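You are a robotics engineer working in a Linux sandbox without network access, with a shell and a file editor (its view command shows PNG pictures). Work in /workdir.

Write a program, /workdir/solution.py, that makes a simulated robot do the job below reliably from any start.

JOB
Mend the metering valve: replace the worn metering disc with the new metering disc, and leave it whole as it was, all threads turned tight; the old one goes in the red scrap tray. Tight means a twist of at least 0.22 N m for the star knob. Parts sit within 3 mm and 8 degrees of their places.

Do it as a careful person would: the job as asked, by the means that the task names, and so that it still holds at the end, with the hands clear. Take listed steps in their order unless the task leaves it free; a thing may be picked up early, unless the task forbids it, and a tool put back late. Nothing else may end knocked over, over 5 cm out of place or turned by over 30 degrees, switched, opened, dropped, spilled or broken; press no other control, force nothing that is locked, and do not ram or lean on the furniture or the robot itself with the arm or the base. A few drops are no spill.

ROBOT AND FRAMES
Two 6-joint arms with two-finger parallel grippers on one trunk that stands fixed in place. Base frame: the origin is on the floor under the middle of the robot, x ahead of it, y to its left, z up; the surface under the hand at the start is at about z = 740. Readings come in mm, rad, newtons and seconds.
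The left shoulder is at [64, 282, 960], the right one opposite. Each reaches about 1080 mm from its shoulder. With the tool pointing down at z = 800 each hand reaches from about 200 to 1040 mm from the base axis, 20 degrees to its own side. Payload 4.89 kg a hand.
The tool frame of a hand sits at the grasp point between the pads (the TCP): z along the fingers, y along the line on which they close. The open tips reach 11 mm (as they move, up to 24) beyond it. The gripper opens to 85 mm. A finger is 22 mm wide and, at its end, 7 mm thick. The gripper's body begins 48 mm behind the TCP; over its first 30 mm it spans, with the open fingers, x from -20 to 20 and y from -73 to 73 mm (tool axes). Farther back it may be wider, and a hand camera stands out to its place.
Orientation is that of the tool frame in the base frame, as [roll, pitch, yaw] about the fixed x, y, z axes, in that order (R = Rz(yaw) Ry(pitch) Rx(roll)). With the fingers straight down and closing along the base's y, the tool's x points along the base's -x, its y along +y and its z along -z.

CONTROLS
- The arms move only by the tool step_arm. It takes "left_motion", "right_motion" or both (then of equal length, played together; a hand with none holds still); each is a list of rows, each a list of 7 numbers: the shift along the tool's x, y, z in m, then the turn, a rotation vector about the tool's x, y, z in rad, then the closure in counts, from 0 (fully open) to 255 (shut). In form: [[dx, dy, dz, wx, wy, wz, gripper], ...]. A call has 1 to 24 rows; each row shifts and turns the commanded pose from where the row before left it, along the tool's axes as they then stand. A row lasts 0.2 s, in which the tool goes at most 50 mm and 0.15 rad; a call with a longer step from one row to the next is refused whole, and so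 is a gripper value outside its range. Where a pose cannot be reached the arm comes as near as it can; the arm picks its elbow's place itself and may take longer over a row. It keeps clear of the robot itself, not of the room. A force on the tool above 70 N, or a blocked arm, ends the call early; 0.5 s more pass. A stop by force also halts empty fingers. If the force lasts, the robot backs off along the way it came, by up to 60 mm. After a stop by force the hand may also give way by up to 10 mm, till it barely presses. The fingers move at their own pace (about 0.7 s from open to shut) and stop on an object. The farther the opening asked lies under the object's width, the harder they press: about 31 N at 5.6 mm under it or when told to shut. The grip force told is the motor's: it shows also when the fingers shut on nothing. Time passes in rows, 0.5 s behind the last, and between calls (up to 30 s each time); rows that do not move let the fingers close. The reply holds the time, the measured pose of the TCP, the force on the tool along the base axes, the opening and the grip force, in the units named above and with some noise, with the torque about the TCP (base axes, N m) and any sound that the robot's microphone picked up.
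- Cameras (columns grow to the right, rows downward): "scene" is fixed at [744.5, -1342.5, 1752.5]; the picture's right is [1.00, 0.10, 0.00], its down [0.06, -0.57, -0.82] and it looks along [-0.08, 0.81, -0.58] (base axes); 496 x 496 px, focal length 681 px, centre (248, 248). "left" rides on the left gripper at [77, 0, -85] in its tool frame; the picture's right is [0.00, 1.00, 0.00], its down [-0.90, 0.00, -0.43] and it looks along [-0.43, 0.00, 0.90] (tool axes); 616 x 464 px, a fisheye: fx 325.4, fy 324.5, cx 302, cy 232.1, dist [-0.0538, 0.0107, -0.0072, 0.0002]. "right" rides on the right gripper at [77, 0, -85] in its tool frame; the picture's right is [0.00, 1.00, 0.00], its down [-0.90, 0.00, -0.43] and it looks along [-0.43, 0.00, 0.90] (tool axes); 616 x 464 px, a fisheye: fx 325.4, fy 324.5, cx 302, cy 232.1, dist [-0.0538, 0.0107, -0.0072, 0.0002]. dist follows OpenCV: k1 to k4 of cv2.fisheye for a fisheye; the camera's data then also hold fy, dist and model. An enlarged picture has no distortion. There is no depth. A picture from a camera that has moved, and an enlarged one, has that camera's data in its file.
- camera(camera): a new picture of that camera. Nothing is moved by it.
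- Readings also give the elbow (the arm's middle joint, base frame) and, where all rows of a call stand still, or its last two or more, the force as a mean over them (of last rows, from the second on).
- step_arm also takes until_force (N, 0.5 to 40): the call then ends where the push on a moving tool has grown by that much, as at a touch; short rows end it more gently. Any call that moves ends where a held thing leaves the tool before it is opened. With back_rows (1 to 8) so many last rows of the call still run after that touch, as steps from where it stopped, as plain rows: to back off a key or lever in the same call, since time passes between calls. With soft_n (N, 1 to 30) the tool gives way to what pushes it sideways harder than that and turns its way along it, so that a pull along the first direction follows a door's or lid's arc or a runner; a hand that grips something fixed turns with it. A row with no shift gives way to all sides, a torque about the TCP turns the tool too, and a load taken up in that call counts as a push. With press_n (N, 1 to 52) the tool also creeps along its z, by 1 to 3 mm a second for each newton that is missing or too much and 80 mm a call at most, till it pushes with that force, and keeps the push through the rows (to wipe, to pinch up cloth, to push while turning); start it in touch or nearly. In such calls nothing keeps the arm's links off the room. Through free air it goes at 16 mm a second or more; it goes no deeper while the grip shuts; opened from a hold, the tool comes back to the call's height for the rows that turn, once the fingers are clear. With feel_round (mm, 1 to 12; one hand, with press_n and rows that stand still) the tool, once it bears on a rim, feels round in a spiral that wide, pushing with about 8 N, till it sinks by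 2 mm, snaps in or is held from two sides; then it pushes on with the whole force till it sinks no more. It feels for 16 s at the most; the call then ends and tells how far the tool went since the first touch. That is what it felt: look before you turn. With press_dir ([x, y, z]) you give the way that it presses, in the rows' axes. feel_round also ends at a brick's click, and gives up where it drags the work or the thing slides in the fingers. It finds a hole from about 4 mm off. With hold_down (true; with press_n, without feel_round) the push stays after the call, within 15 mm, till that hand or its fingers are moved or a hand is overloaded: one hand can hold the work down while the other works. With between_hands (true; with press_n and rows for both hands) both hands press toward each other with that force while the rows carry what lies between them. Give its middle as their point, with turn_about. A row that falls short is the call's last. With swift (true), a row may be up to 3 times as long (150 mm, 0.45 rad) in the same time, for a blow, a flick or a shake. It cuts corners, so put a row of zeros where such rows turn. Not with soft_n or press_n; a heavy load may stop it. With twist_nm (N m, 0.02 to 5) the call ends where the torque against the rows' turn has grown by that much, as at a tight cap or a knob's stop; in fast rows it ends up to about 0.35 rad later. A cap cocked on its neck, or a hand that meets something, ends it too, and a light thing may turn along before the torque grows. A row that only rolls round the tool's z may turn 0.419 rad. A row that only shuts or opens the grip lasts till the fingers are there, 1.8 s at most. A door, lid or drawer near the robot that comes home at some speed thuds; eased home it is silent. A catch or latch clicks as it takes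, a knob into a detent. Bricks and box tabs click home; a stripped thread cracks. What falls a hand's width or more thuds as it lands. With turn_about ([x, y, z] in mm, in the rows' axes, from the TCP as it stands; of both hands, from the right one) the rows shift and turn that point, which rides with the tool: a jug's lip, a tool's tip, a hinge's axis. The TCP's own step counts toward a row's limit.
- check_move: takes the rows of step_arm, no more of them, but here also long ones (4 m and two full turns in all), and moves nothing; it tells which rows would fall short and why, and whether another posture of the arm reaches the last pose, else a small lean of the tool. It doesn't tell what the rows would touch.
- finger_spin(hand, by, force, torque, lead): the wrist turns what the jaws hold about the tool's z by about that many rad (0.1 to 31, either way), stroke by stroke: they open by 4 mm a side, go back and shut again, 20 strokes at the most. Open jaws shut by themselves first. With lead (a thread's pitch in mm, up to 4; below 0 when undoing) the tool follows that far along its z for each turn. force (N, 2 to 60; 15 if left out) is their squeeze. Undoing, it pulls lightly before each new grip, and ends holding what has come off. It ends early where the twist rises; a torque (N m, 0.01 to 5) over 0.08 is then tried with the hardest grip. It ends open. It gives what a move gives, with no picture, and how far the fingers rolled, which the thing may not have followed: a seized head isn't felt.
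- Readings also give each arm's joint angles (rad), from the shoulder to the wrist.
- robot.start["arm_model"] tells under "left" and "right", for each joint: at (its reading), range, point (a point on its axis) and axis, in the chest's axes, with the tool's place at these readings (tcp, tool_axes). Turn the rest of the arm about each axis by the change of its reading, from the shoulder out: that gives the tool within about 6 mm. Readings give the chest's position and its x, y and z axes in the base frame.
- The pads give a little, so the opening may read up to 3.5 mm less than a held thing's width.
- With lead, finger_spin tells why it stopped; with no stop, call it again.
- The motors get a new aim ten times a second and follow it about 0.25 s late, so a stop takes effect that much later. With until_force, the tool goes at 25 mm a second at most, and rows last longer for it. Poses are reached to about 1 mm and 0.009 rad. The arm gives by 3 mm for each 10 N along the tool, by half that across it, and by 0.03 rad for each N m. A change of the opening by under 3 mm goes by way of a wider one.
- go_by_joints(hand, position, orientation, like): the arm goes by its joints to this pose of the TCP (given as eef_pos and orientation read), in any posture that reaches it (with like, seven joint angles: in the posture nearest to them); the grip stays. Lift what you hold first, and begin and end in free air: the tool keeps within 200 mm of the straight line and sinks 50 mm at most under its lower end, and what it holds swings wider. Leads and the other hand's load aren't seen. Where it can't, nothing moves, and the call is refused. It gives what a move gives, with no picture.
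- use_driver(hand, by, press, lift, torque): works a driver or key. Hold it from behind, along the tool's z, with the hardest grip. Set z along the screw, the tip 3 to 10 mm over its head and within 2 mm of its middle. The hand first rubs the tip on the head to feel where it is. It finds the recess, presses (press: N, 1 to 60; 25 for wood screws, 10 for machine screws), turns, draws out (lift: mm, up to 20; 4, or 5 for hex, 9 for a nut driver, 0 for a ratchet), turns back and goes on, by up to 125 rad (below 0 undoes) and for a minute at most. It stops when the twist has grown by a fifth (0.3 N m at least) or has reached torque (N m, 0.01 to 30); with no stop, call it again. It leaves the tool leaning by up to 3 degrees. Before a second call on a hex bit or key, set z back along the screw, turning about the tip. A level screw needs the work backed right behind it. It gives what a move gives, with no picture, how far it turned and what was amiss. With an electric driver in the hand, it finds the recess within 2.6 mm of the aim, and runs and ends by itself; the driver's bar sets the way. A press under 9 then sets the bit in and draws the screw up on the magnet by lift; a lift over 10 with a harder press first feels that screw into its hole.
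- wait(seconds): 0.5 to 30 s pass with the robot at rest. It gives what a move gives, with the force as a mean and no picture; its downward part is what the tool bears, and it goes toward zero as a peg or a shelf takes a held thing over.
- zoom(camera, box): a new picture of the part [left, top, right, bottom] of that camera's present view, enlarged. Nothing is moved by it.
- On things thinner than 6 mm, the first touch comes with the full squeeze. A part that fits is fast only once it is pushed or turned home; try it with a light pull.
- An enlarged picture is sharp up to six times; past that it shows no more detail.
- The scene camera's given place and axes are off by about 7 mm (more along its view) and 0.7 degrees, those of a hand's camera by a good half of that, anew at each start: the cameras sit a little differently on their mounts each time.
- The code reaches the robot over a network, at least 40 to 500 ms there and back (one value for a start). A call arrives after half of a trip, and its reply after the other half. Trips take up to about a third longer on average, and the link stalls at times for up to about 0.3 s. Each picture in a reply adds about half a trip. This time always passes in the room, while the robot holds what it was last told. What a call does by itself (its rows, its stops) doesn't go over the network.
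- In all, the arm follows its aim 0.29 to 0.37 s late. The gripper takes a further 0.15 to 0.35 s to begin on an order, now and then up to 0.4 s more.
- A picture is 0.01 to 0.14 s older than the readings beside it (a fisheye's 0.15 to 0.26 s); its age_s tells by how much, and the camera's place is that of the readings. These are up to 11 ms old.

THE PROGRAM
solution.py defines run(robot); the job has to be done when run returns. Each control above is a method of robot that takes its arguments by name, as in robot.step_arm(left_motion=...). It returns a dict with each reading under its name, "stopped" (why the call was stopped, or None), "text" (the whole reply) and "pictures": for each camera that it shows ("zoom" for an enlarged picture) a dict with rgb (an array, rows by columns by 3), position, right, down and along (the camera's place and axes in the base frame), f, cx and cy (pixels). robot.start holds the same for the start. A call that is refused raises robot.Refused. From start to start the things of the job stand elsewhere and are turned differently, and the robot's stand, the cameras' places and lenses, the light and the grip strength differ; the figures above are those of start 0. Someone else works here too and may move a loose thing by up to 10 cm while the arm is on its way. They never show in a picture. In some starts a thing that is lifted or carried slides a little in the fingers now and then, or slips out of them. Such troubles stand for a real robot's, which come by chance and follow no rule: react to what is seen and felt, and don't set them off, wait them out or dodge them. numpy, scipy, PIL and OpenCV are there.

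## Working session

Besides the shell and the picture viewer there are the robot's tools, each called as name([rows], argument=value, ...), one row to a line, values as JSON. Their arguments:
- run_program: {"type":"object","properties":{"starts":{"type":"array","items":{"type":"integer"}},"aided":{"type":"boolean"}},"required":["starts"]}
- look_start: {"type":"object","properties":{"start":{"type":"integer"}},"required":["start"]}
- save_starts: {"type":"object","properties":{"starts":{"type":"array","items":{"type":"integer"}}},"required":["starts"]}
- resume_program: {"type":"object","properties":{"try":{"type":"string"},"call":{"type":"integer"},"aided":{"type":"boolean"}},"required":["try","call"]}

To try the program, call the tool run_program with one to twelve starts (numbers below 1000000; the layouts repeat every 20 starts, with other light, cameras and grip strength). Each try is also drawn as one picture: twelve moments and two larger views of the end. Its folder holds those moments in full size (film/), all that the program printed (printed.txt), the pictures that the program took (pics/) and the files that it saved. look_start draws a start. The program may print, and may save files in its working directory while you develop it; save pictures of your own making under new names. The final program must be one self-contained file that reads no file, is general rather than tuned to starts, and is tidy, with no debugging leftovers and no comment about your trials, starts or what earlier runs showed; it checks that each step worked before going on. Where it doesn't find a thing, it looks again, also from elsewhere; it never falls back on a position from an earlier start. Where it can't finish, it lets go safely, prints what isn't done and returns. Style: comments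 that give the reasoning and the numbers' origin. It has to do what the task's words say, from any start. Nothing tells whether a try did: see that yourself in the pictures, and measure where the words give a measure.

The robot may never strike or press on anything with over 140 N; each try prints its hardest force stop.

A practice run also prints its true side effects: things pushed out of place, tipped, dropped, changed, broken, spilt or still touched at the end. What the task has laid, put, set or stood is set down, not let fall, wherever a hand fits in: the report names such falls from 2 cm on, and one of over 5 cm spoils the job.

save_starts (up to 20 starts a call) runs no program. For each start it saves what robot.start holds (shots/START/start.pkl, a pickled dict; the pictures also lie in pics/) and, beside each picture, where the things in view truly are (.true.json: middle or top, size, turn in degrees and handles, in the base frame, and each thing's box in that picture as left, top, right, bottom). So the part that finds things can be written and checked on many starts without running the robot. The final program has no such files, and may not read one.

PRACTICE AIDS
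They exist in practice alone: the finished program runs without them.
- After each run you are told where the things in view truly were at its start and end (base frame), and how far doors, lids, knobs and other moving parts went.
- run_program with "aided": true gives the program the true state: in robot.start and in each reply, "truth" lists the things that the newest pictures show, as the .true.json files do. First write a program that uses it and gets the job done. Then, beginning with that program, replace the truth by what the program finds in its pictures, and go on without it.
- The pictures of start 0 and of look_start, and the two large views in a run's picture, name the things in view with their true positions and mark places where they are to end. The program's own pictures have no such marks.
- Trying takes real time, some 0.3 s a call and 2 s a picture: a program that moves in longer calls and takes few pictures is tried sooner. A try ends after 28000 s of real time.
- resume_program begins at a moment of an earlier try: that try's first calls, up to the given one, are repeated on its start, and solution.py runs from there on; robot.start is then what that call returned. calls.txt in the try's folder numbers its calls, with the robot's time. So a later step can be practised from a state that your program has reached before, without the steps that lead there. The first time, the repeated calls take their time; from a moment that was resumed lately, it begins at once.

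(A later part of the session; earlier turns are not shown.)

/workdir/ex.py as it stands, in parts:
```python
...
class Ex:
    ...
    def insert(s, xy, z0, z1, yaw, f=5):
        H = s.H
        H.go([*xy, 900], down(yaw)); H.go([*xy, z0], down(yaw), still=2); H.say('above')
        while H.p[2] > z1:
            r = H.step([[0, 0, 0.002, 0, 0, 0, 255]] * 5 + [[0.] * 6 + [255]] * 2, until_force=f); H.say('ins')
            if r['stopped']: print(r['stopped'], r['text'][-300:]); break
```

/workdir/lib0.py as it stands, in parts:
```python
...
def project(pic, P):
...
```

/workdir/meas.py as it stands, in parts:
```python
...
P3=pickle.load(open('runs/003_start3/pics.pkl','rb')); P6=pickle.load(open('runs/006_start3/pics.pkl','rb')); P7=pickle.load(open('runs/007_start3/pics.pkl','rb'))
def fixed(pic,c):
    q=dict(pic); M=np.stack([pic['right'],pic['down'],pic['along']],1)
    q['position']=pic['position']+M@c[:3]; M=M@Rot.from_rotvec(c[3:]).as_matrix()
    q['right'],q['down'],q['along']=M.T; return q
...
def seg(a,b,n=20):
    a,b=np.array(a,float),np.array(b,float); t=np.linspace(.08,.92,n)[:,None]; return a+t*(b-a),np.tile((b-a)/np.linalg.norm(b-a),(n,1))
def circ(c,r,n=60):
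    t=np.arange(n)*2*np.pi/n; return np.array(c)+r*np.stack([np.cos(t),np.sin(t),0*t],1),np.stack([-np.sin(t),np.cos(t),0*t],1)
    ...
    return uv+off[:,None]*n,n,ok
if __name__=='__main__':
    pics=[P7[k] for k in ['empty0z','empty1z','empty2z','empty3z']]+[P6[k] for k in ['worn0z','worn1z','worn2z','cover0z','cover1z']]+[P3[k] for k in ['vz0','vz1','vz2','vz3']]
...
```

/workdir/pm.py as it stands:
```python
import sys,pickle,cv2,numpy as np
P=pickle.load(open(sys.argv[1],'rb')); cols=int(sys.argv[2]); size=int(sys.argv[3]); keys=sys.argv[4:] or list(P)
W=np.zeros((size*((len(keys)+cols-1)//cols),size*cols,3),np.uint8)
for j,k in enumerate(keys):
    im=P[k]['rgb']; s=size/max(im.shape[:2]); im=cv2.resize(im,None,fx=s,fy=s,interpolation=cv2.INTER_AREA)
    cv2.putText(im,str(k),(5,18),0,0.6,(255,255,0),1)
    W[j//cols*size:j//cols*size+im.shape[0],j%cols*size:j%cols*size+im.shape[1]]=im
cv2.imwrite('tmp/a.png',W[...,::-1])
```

View /workdir/tmp/b.png

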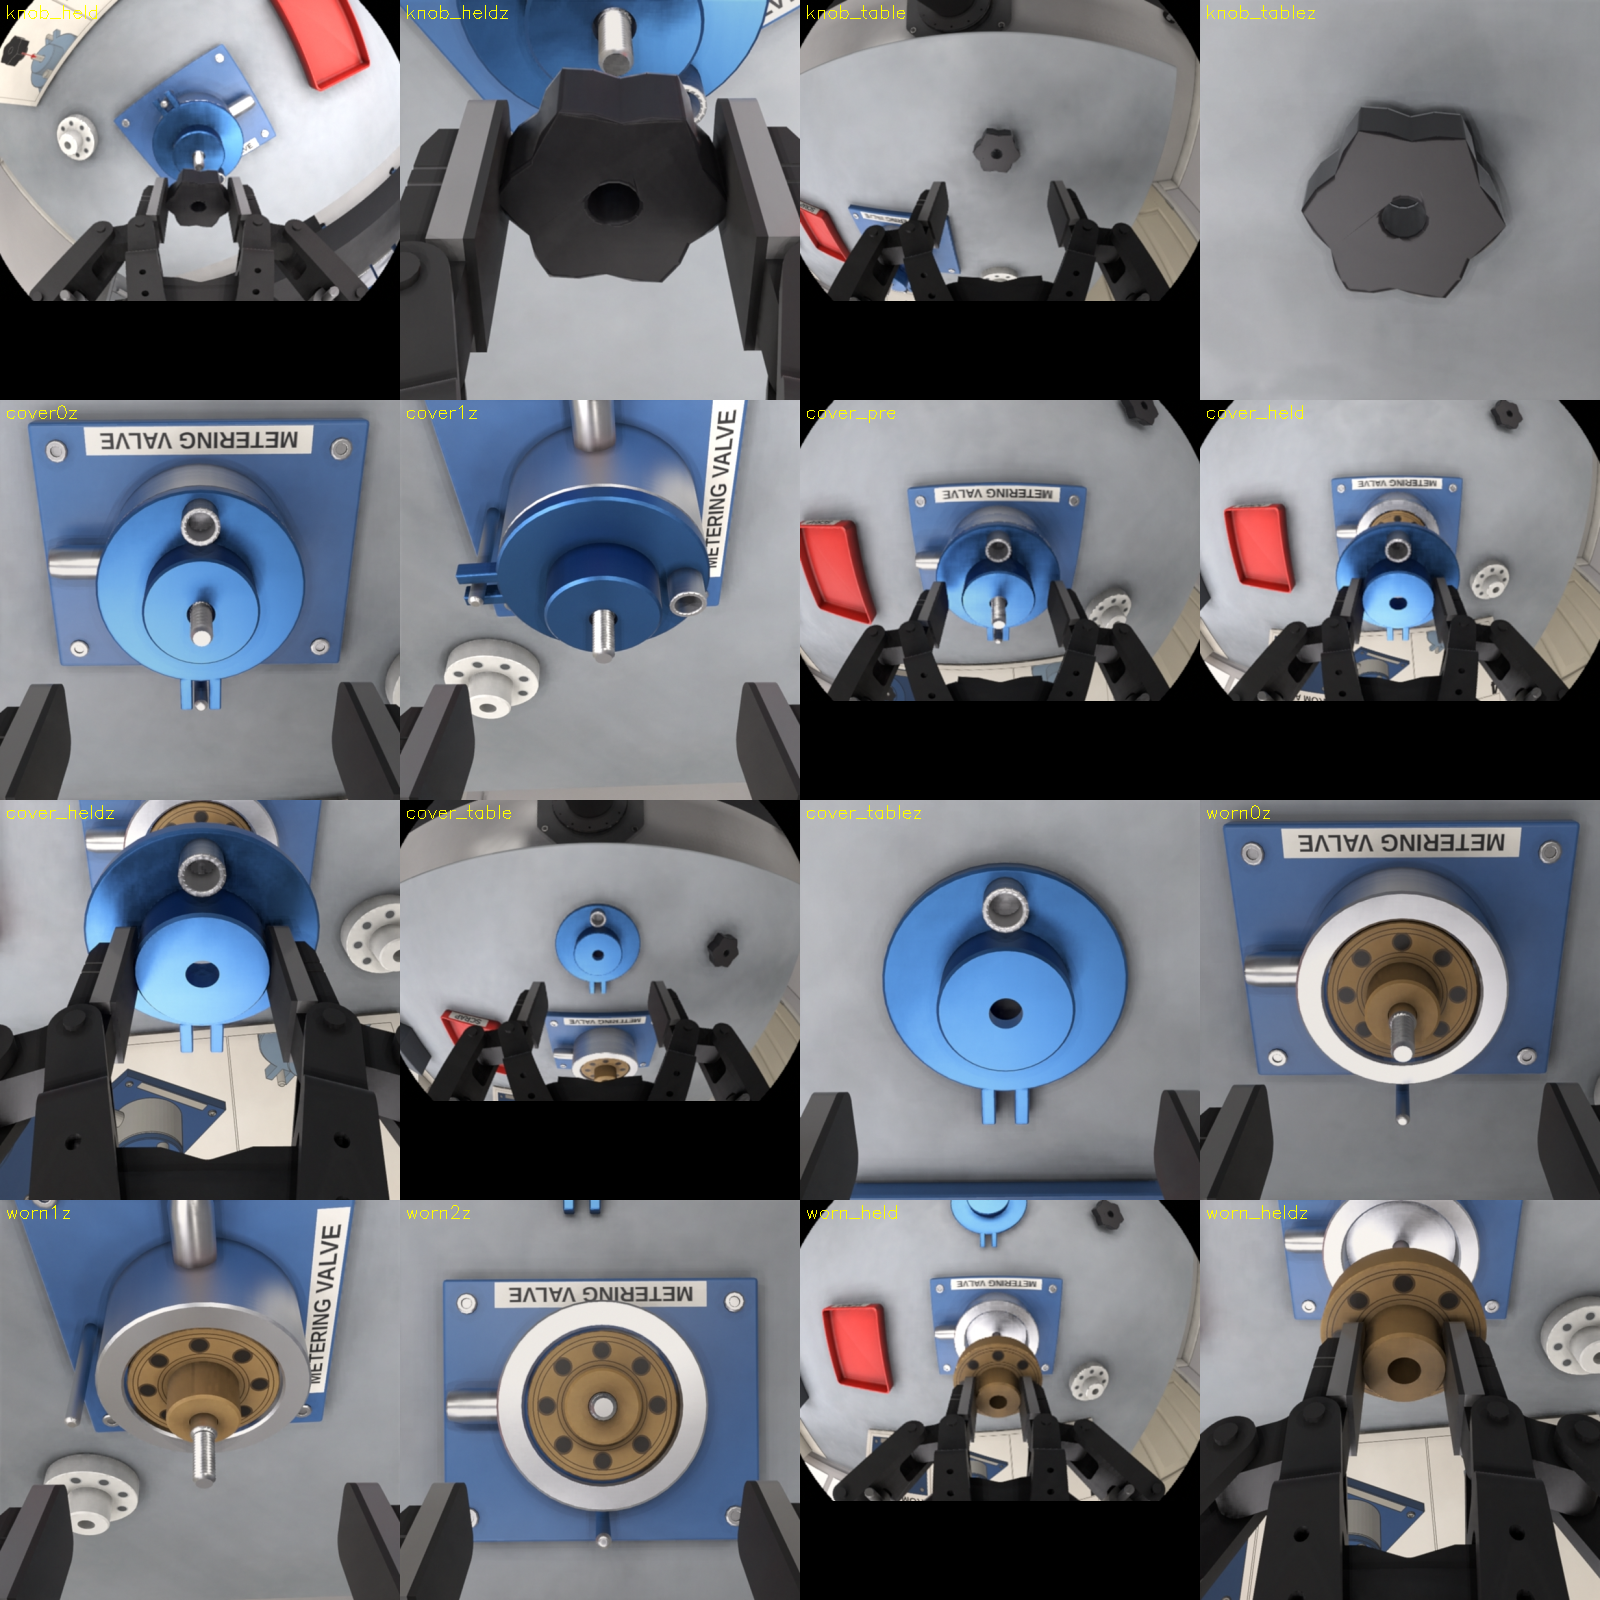

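View /workdir/tmp/a.png

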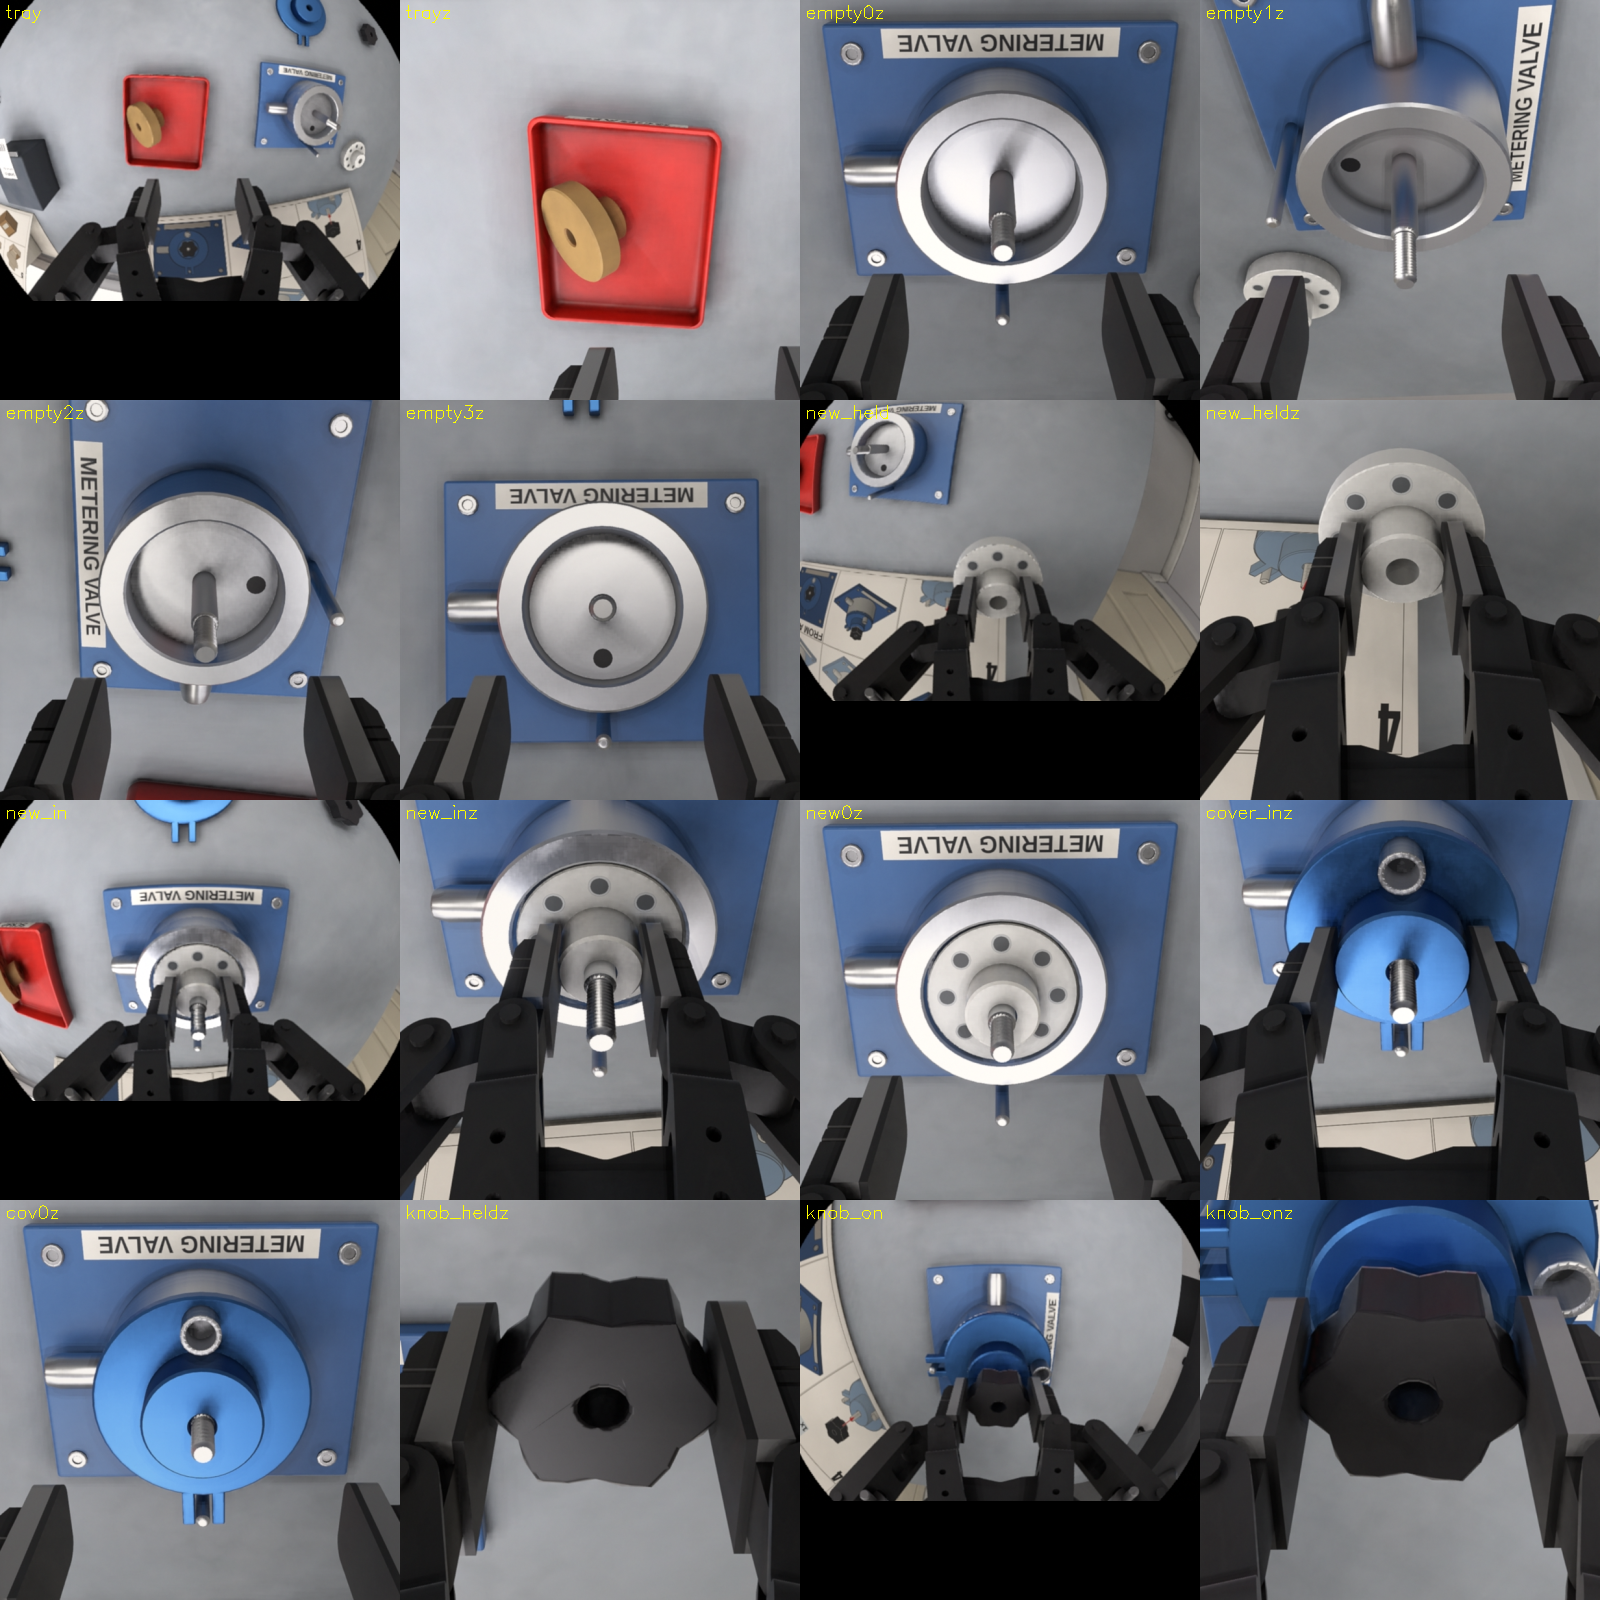

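```bash
cd /workdir && python - <<'E'
import json,glob,pickle,numpy as np
for s in range(20):
    T={}
    for f in glob.glob(f'shots/{s}/pics/*.true.json'):
        for t in json.load(open(f))['things']: T[t['name']]=t
    st=pickle.load(open(f'shots/{s}/start.pkl','rb'))
    p=st['pictures']['left']
    g=lambda n:(T[n]['centre'][:2],T[n]['yaw'],T[n]['foot_top_z'][0]) if n in T else None
    print(s,g('star knob'),g('new metering disc'),g('red scrap tray'),g('valve leaflet'),round(p['f'],1),round(p['cx'],1),np.round(st['chest position']), [n for n in T if n not in ('star knob','new metering disc','red scrap tray','valve leaflet','valve cover','scrap','address label','label feeder','door lever')])
E
python pm.py runs/003_start3/pics.pkl 3 616 vz1 vz2 dz0 z0 z1 z2
```

```text
0 ([601.0, 7.0], -45.0, 817.0) ([628.0, 136.0], -163.0, 740.0) ([727.0, -131.0], -64.0, 740.0) ([835.0, 194.0], -51.0, 740.0) 325.4 302.0 [  0.   0. 960.] []
1 ([601.0, 7.0], -45.0, 817.0) ([524.0, 140.0], 166.0, 740.0) ([766.0, -94.0], -70.0, 740.0) ([781.0, 183.0], -46.0, 740.0) 325.4 302.0 [ -0.  -0. 960.] []
2 ([601.0, 7.0], -45.0, 817.0) ([475.0, 144.0], 0.0, 740.0) ([728.0, -130.0], -61.0, 740.0) ([818.0, 147.0], -53.0, 740.0) 325.4 302.0 [ -0.   0. 960.] []
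3 ([480.0, 30.0], -90.0, 817.0) ([561.0, 165.0], 145.0, 740.0) ([505.0, -174.0], -95.0, 740.0) ([758.0, -5.0], -84.0, 740.0) 325.4 302.0 [  0.   0. 960.] []
4 ([480.0, 30.0], -90.0, 817.0) ([427.0, 166.0], 132.0, 740.0) ([424.0, -164.0], -96.0, 740.0) ([771.0, -16.0], -87.0, 740.0) 325.4 302.0 [  0.  -0. 960.] []
5 ([480.0, 30.0], -90.0, 817.0) ([374.0, 206.0], -107.0, 740.0) ([414.0, -177.0], -57.0, 740.0) ([737.0, 37.0], -75.0, 740.0) 325.4 302.0 [ -0.   0. 960.] []
6 ([480.0, 30.0], -90.0, 817.0) ([618.0, 138.0], 52.0, 740.0) ([408.0, -117.0], -108.0, 740.0) ([781.0, 53.0], -91.0, 740.0) 325.4 302.0 [ -0.   0. 960.] []
7 ([430.0, -20.0], -90.0, 817.0) ([531.0, 181.0], -135.0, 740.0) ([452.0, -193.0], -67.0, 740.0) ([679.0, -112.0], -82.0, 740.0) 325.4 302.0 [  0.   0. 960.] []
8 ([601.0, 78.0], -45.0, 817.0) ([434.0, 22.0], 28.0, 740.0) ([643.0, -113.0], -11.0, 740.0) ([809.0, 262.0], -42.0, 740.0) 325.4 302.0 [  0.  -0. 960.] []
9 ([601.0, 78.0], -45.0, 817.0) ([409.0, 118.0], 139.0, 740.0) ([720.0, -70.0], -41.0, 740.0) ([757.0, 328.0], -34.0, 740.0) 325.4 302.0 [  0.  -0. 960.] []
10 ([480.0, 30.0], -90.0, 817.0) ([613.0, 182.0], 111.0, 740.0) ([400.0, -172.0], -94.0, 740.0) ([694.0, -100.0], -93.0, 740.0) 325.4 302.0 [  0.   0. 960.] []
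11 ([601.0, 78.0], -45.0, 817.0) ([585.0, 250.0], 130.0, 740.0) ([749.0, 1.0], -16.0, 740.0) ([771.0, 299.0], -51.0, 740.0) 325.4 302.0 [ -0.  -0. 960.] []
12 ([636.0, 113.0], -45.0, 817.0) ([494.0, 83.0], -30.0, 740.0) None ([701.0, 329.0], -42.0, 740.0) 325.4 302.0 [ -0.   0. 960.] []
13 ([601.0, 78.0], -45.0, 817.0) ([450.0, 170.0], -132.0, 740.0) ([750.0, -58.0], -73.0, 740.0) ([753.0, 260.0], -52.0, 740.0) 325.4 302.0 [ -0.  -0. 960.] []
14 ([430.0, -20.0], -90.0, 817.0) ([395.0, 186.0], -56.0, 740.0) ([348.0, -210.0], -123.0, 740.0) ([631.0, -60.0], -92.0, 740.0) 325.4 302.0 [  0.   0. 960.] []
15 ([430.0, -20.0], -90.0, 817.0) ([444.0, 210.0], 41.0, 740.0) ([394.0, -203.0], -66.0, 740.0) ([624.0, -5.0], -88.0, 740.0) 325.4 302.0 [ -0.  -0. 960.] []
16 ([430.0, -20.0], -90.0, 817.0) ([310.0, 180.0], -62.0, 740.0) ([369.0, -221.0], -93.0, 740.0) ([737.0, 30.0], -85.0, 740.0) 325.4 302.0 [ -0.  -0. 960.] []
17 ([430.0, -20.0], -90.0, 817.0) ([468.0, 162.0], 13.0, 740.0) ([461.0, -192.0], -75.0, 740.0) ([669.0, -20.0], -89.0, 740.0) 325.4 302.0 [ -0.   0. 960.] []
18 ([430.0, -20.0], -90.0, 817.0) ([464.0, 216.0], 21.0, 740.0) ([424.0, -221.0], -86.0, 740.0) ([729.0, -20.0], -100.0, 740.0) 325.4 302.0 [ -0.  -0. 960.] []
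19 ([601.0, 7.0], -45.0, 817.0) ([426.0, 194.0], -117.0, 740.0) ([743.0, -101.0], -52.0, 740.0) ([777.0, 176.0], -48.0, 740.0) 325.4 302.0 [ -0.   0. 960.] []
```

View /workdir/tmp/a.png

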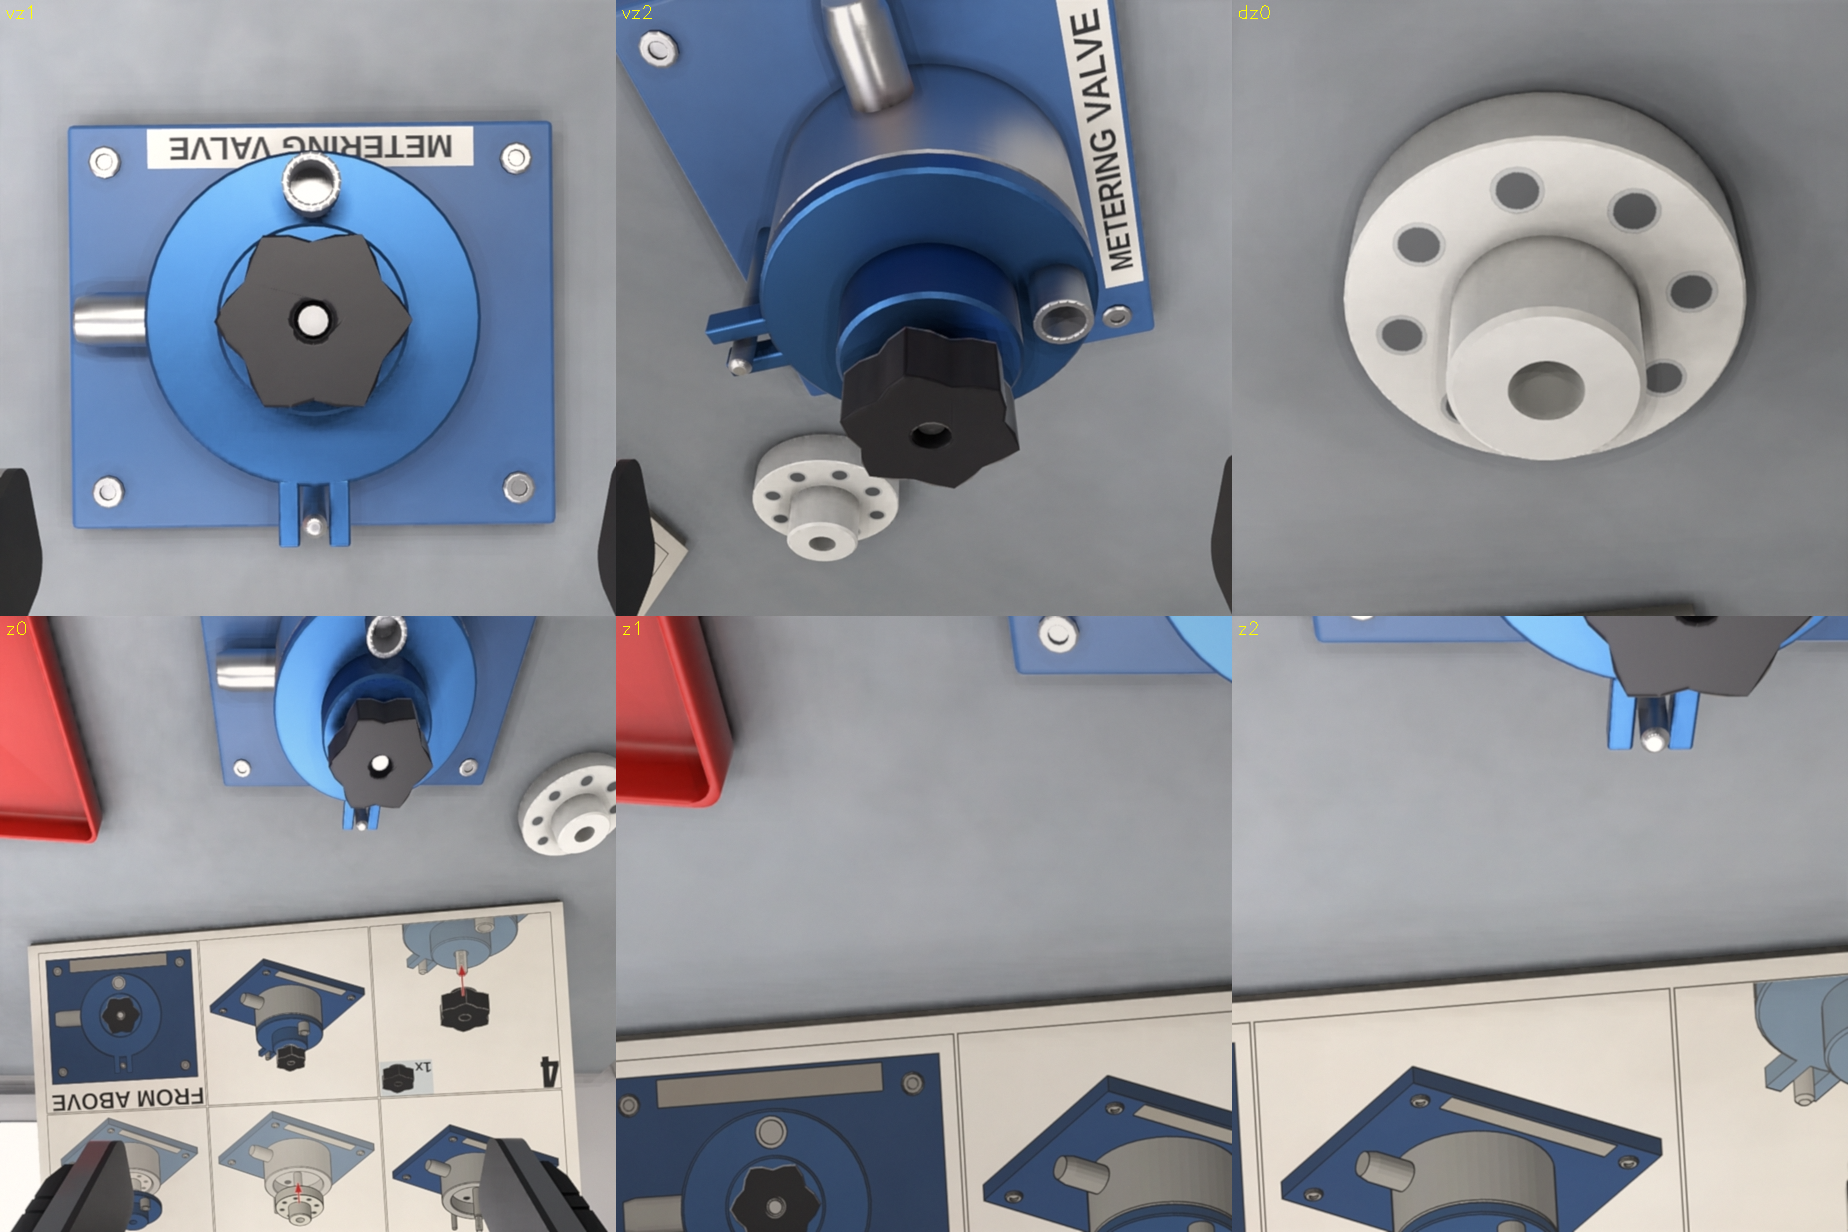

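```bash
mkdir -p /workdir/dev && cd /workdir && cat > dev/dims.py <<'E'
import sys; sys.path.insert(0,'/workdir')
from meas import *
from scipy.spatial import ConvexHull, cKDTree
def edges(rgb):
    im=cv2.GaussianBlur(np.sqrt(rgb.astype(np.float32)+10),(0,0),1.0)
    gx=cv2.Sobel(im,-1,1,0,scale=1/8); gy=cv2.Sobel(im,-1,0,1,scale=1/8)
    a,b,c=(gx*gx).sum(2),(gy*gy).sum(2),(gx*gy).sum(2)
    th=0.5*np.arctan2(2*c,a-b); m=np.sqrt(0.5*(a+b+np.hypot(a-b,2*c)))
    v,u=np.indices(m.shape,dtype=np.float32); nx,ny=np.cos(th),np.sin(th)
    f=cv2.remap(m,u+nx,v+ny,1); g=cv2.remap(m,u-nx,v-ny,1)
    k=(m>f)&(m>=g)&(m>max(0.10,4*np.median(m)))
    o=0.5*(g-f)[k]/(f+g-2*m)[k]
    return np.stack([u[k]+o*nx[k],v[k]+o*ny[k]],1),th[k],m[k]
def prism(c,r,z0,z1,n=32):
    t=np.arange(n)*2*np.pi/n; xy=np.array(c)+r*np.stack([np.cos(t),np.sin(t)],1)
    return hull(xy,z0,z1)
def hull(xy,z0,z1):
    xy=np.array(xy,float); P=np.vstack([np.c_[xy,np.full(len(xy),z)] for z in (z0,z1)])
    return np.unique(ConvexHull(P).equations.round(6),axis=0)
def hidden(P,eye,solids,m=0.9):
    h=np.zeros(len(P),bool)
    for E in solids:
        a=P@E[:,:3].T+E[:,3]+m; b=E[:,:3]@eye+E[:,3]+m
        t=a/np.where(abs(a-b)<1e-9,1e-9,a-b)
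        lo=np.where(a>b,t,0).max(1); hi=np.where(a<b,t,1).min(1)
        h|=np.maximum(lo,0)<np.minimum(hi,1)
    return h
def rect(u0,u1,v0,v1,z,n=25):
    c=[(u0,v0,z),(u1,v0,z),(u1,v1,z),(u0,v1,z)]
    s=[seg(c[i],c[(i+1)%4],n) for i in range(4)]
    return np.vstack([x[0] for x in s]),np.vstack([x[1] for x in s])
D=dict(pu=62,pv=75,pz=8,lu0=-61,lu1=-49,lv=50,su=51,sv=63,sr=4.5,sz=10,
  rimr=41.2,rimz=52,borer=31.5,pinu=50,pinz=65,pinr=2,studz=94,studr=3.3,
  cr=41.2,cz=58,br=21.2,bz=77,hr=5.5,inu=-33,inr=7,inz=74,fu=57,fv0=4,fv1=8.5,fz=58,
  kz=98,kr=20,kn=16.5,khr=4,
  dr=29.4,dz=50,hubr=13.2,hubz=68,dhr=5.5,pr=22,pock=3.2)
def star(d,z):
    t=np.arange(12)*np.pi/6+np.pi/2; r=np.where(np.arange(12)%2==0,d['kr'],d['kn'])
    c=np.stack([r*np.cos(t),r*np.sin(t),z+0*t],1); s=[seg(c[i],c[(i+1)%12],4) for i in range(12)]
    return np.vstack([x[0] for x in s]),np.vstack([x[1] for x in s])
def model(d,state):
    E={'plate':rect(-d['pu'],d['pu'],-d['pv'],d['pv'],d['pz']),'label':rect(d['lu0'],d['lu1'],-d['lv'],d['lv'],d['pz'])}
    for a in(-1,1):
        for b in(-1,1): E[f'screw{a}{b}']=circ((a*d['su'],b*d['sv'],d['sz']),d['sr'],10)
    S=[prism((0,0),42,8,52),hull([(-7,-70),(7,-70),(7,0),(-7,0)],8,36),prism((50,0),3,8,65),prism((0,0),5,8,94)]
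    if state in('empty','worn'):
        E['rim']=circ((0,0,d['rimz']),d['rimr']); E['bore']=circ((0,0,d['rimz']),d['borer'])
    if state!='full': E['stud']=circ((0,0,d['studz']),d['studr'],12)
    E['pin']=circ((d['pinu'],0,d['pinz']),d['pinr'],8)
    if state=='worn':
        S.append(prism((0,0),14,50,68)); S[0]=prism((0,0),42,8,50)
        E['hub']=circ((0,0,d['hubz']),d['hubr'],30)
        for k in range(8): E[f'p{k}']=circ((d['pr']*np.cos(k*np.pi/4),d['pr']*np.sin(k*np.pi/4),d['dz']),d['pock'],8)
    if state in('cover','full'):
        S+=[prism((0,0),42,52,58),prism((0,0),22,52,77),prism((-33,0),7,52,74)]
        E['cov']=circ((0,0,d['cz']),d['cr']); E['boss']=circ((0,0,d['bz']),d['br'],40); E['inlet']=circ((d['inu'],0,d['inz']),d['inr'],16)
        if state=='cover': E['hole']=circ((0,0,d['bz']),d['hr'],16)
        for s in(-1,1):
            for v in ('fv0','fv1'): E[f'f{s}{v}']=seg((44,s*d[v],d['fz']),(56,s*d[v],d['fz']),6)
            E[f'fe{s}']=seg((d['fu'],s*5,d['fz']),(d['fu'],s*8,d['fz']),3)
    if state=='full':
        S.append(prism((0,0),19,84,98)); E['star']=star(d,d['kz']); E['khole']=circ((0,0,d['kz']),d['khr'],12)
    return E,S
views=[(P7[k],'empty') for k in ['empty0z','empty1z','empty2z','empty3z']]+[(P6[k],'worn') for k in ['worn0z','worn1z','worn2z']]+[(P6[k],'cover') for k in ['cover0z','cover1z']]+[(P7['cov0z'],'cover'),(P7['new0z'],'worn')]+[(P3[k],'full') for k in ['vz0','vz1','vz2','vz3']]
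ed=[edges(p['rgb']) for p,_ in views]
K=6
trees=[cKDTree(np.c_[q,K*np.cos(2*t),K*np.sin(2*t)]) for q,t,m in ed]
names=list(D); x=np.r_[np.zeros(10),[D[k] for k in names]]; x0=x.copy()
def unpack(x):
    d=dict(zip(names,x[10:])); R=Rot.from_euler('z',x[8]).as_matrix(); return x[:6],R,np.array([480+x[6],30+x[7],740]),d
def cam(p,x):
    q=fixed(p,x[:6]); q['f']=p['f']*(1+x[9]); q['fy']=p.get('fy',p['f'])*(1+x[9]); return q
def pts(x,i):
    c,R,o,d=unpack(x); E,S=model(d,views[i][1])
    return np.vstack([e[0] for e in E.values()]),np.vstack([e[1] for e in E.values()]),S,np.concatenate([[k]*len(e[0]) for k,e in E.items()])
if __name__=='__main__':
  for it,wd in enumerate([20,20,12,12,8,8,5,5,4,3,3,2,2,2]):
    c,R,o,d=unpack(x); M=[]
    for i,(p,st) in enumerate(views):
        q=cam(p,x); P,T,S,lab=pts(x,i); vis=~hidden(P,R.T@(q['position']-o),S)
        W=P@R.T+o; uv=project(q,W); t=project(q,W+0.1*T@R.T)-uv; th=np.arctan2(t[:,0],-t[:,1])
        ds,j=trees[i].query(np.c_[uv,K*np.cos(2*th),K*np.sin(2*th)])
        ok=vis&(uv>3).all(1)&(uv<612).all(1)
        if it<4: ok&=np.isin(lab,['plate','label'])|np.char.startswith(lab,'screw')
        M.append((ok&(ds<wd+2),ed[i][0][j],np.c_[np.cos(th),np.sin(th)],lab,ok))
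    free=np.r_[0:9] if it<3 else np.r_[0:9,10:len(x)]
    if it>10 and len(sys.argv)>1: free=np.r_[0:len(x)]
    cache={}
    def res(y):
        z=x.copy(); z[free]=y; c,R,o,d=unpack(z); out=[]; cc={}
        for i,(p,st) in enumerate(views):
            if st not in cc: cc[st]=np.vstack([e[0] for e in model2(d,st).values()])
            ok,q,n,_,_=M[i]; out.append(((project(cam(p,z),cc[st][ok]@R.T+o)-q[ok])*n[ok]).sum(1))
        return np.r_[np.concatenate(out),0.05*(z-x0)[10:]]
    import types
    _p,_h=prism,hull
    def model2(d,st):
        global prism,hull
        prism=hull=lambda *a,**k:None
        E=model(d,st)[0]; prism,hull=_p,_h; return E
    s=least_squares(res,x[free],loss='cauchy',f_scale=wd/3,max_nfev=4,x_scale='jac'); x[free]=s.x
    print(it,np.round(x[:3],2),np.round(np.degrees(x[3:6]),3),np.round(x[6:10],4),'med',np.median(abs(s.fun)).round(2),len(s.fun))
  print({k:round(float(v),2) for k,v in unpack(x)[3].items()})
  r=s.fun; lab=np.concatenate([m[3][m[0]] for m in M]); al=np.concatenate([m[3][m[4]] for m in M])
  print({str(k):(round(float(np.median(abs(r[:len(lab)][lab==k]))),2),int((lab==k).sum()),int((al==k).sum())) for k in np.unique(lab)})
  np.save('tmp/x.npy',x)
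  ims=[]
  for i in (1,6,8,13,12,10):
    p=views[i][0]; im=p['rgb'].copy()
    for u,v in ed[i][0]: im[int(round(v)),int(round(u))]=(0,255,0)
    P=pts(x,i)[0]; c,R,o,d=unpack(x)
    for u,v in project(cam(p,x),P@R.T+o)[M[i][4]]: cv2.circle(im,(int(u*16),int(v*16)),24,(255,0,0),-1,cv2.LINE_AA,4)
    ims.append(im)
  cv2.imwrite('tmp/a.png',np.vstack([np.hstack(ims[:3]),np.hstack(ims[3:])])[...,::-1])
E
time python dev/dims.py
```

```text
0 [-0.01 -0.04 -0.07] [ 0.009 -0.002 -0.001] [0.0398 0.0016 0.     0.    ] med 2.08 2941
1 [-0.1  -0.    0.06] [ 0.044 -0.028 -0.011] [ 0.3479 -0.1405  0.0006  0.    ] med 2.25 2943
2 [0.55 2.28 0.26] [ 0.572 -0.207 -0.177] [ 0.5563 -0.3342  0.0024  0.    ] med 2.09 2911
3 [1.13 3.   1.48] [ 0.747 -0.31  -0.463] [ 1.7742 -0.0861  0.01    0.    ] med 1.35 2915
4 [-0.31  2.58 -6.49] [ 0.836 -0.027 -0.191] [ 1.2743 -0.1083  0.0087  0.    ] med 1.13 5217
5 [-0.3   1.95 -7.55] [ 0.783 -0.113  0.254] [ 0.7559 -0.3435  0.0015  0.    ] med 0.97 5360
6 [-0.67  1.48 -8.7 ] [ 0.724 -0.062  0.363] [ 5.271e-01 -4.579e-01 -4.000e-04  0.000e+00] med 0.79 5269
7 [-1.14  0.53 -7.2 ] [0.553 0.033 0.316] [ 0.2796 -0.4944  0.0007  0.    ] med 0.65 5282
8 [-1.37 -0.23 -6.3 ] [0.411 0.09  0.322] [ 0.1026 -0.4667  0.0008  0.    ] med 0.58 5222
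9 [-1.37 -0.23 -6.3 ] [0.411 0.09  0.322] [ 0.1026 -0.4667  0.0008  0.    ] med 0.57 5109
10 [-1.37 -0.23 -6.3 ] [0.411 0.09  0.322] [ 0.1026 -0.4667  0.0008  0.    ] med 0.57 5109
11 [-1.37 -0.23 -6.3 ] [0.411 0.09  0.322] [ 0.1026 -0.4667  0.0008  0.    ] med 0.56 4932
12 [-1.37 -0.23 -6.3 ] [0.411 0.09  0.322] [ 0.1026 -0.4667  0.0008  0.    ] med 0.56 4932
13 [-1.37 -0.23 -6.3 ] [0.411 0.09  0.322] [ 0.1026 -0.4667  0.0008  0.    ] med 0.56 4932
{'pu': 64.61, 'pv': 75.33, 'pz': 8.82, 'lu0': -64.48, 'lu1': -49.4, 'lv': 50.85, 'su': 54.86, 'sv': 64.58, 'sr': 4.74, 'sz': 5.37, 'rimr': 41.46, 'rimz': 51.87, 'borer': 32.19, 'pinu': 50.95, 'pinz': 64.76, 'pinr': 1.99, 'studz': 94.44, 'studr': 3.85, 'cr': 43.19, 'cz': 55.03, 'br': 22.17, 'bz': 76.42, 'hr': 5.18, 'inu': -33.0, 'inr': 6.47, 'inz': 72.11, 'fu': 59.28, 'fv0': 3.87, 'fv1': 8.95, 'fz': 52.64, 'kz': 98.62, 'kr': 20.27, 'kn': 16.16, 'khr': 4.37, 'dr': 29.4, 'dz': 50.13, 'hubr': 14.14, 'hubz': 67.24, 'dhr': 5.5, 'pr': 22.31, 'pock': 3.6}
{'bore': (0.42, 471, 474), 'boss': (0.38, 226, 235), 'cov': (1.06, 329, 370), 'f-1fv0': (0.46, 35, 36), 'f-1fv1': (0.28, 38, 39), 'f1fv0': (0.72, 33, 35), 'f1fv1': (0.7, 34, 36), 'fe-1': (1.27, 4, 21), 'fe1': (1.15, 3, 21), 'hole': (0.81, 33, 33), 'hub': (0.58, 106, 111), 'inlet': (1.12, 96, 96), 'khole': (1.0, 48, 48), 'label': (0.49, 1085, 1413), 'p0': (0.39, 16, 16), 'p1': (0.51, 24, 24), 'p2': (1.06, 24, 24), 'p3': (0.96, 29, 29), 'p4': (0.69, 32, 32), 'p5': (0.88, 32, 32), 'p6': (0.8, 31, 32), 'p7': (0.64, 26, 28), 'pin': (1.12, 116, 120), 'plate': (0.54, 1041, 1120), 'rim': (0.4, 463, 476), 'screw-1-1': (0.86, 18, 110), 'screw-11': (0.68, 19, 133), 'screw1-1': (0.89, 86, 110), 'screw11': (0.95, 92, 127), 'star': (0.77, 188, 192), 'stud': (0.83, 113, 132)}
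real	0m5.904s
user	0m8.391s
sys	0m0.241s
```

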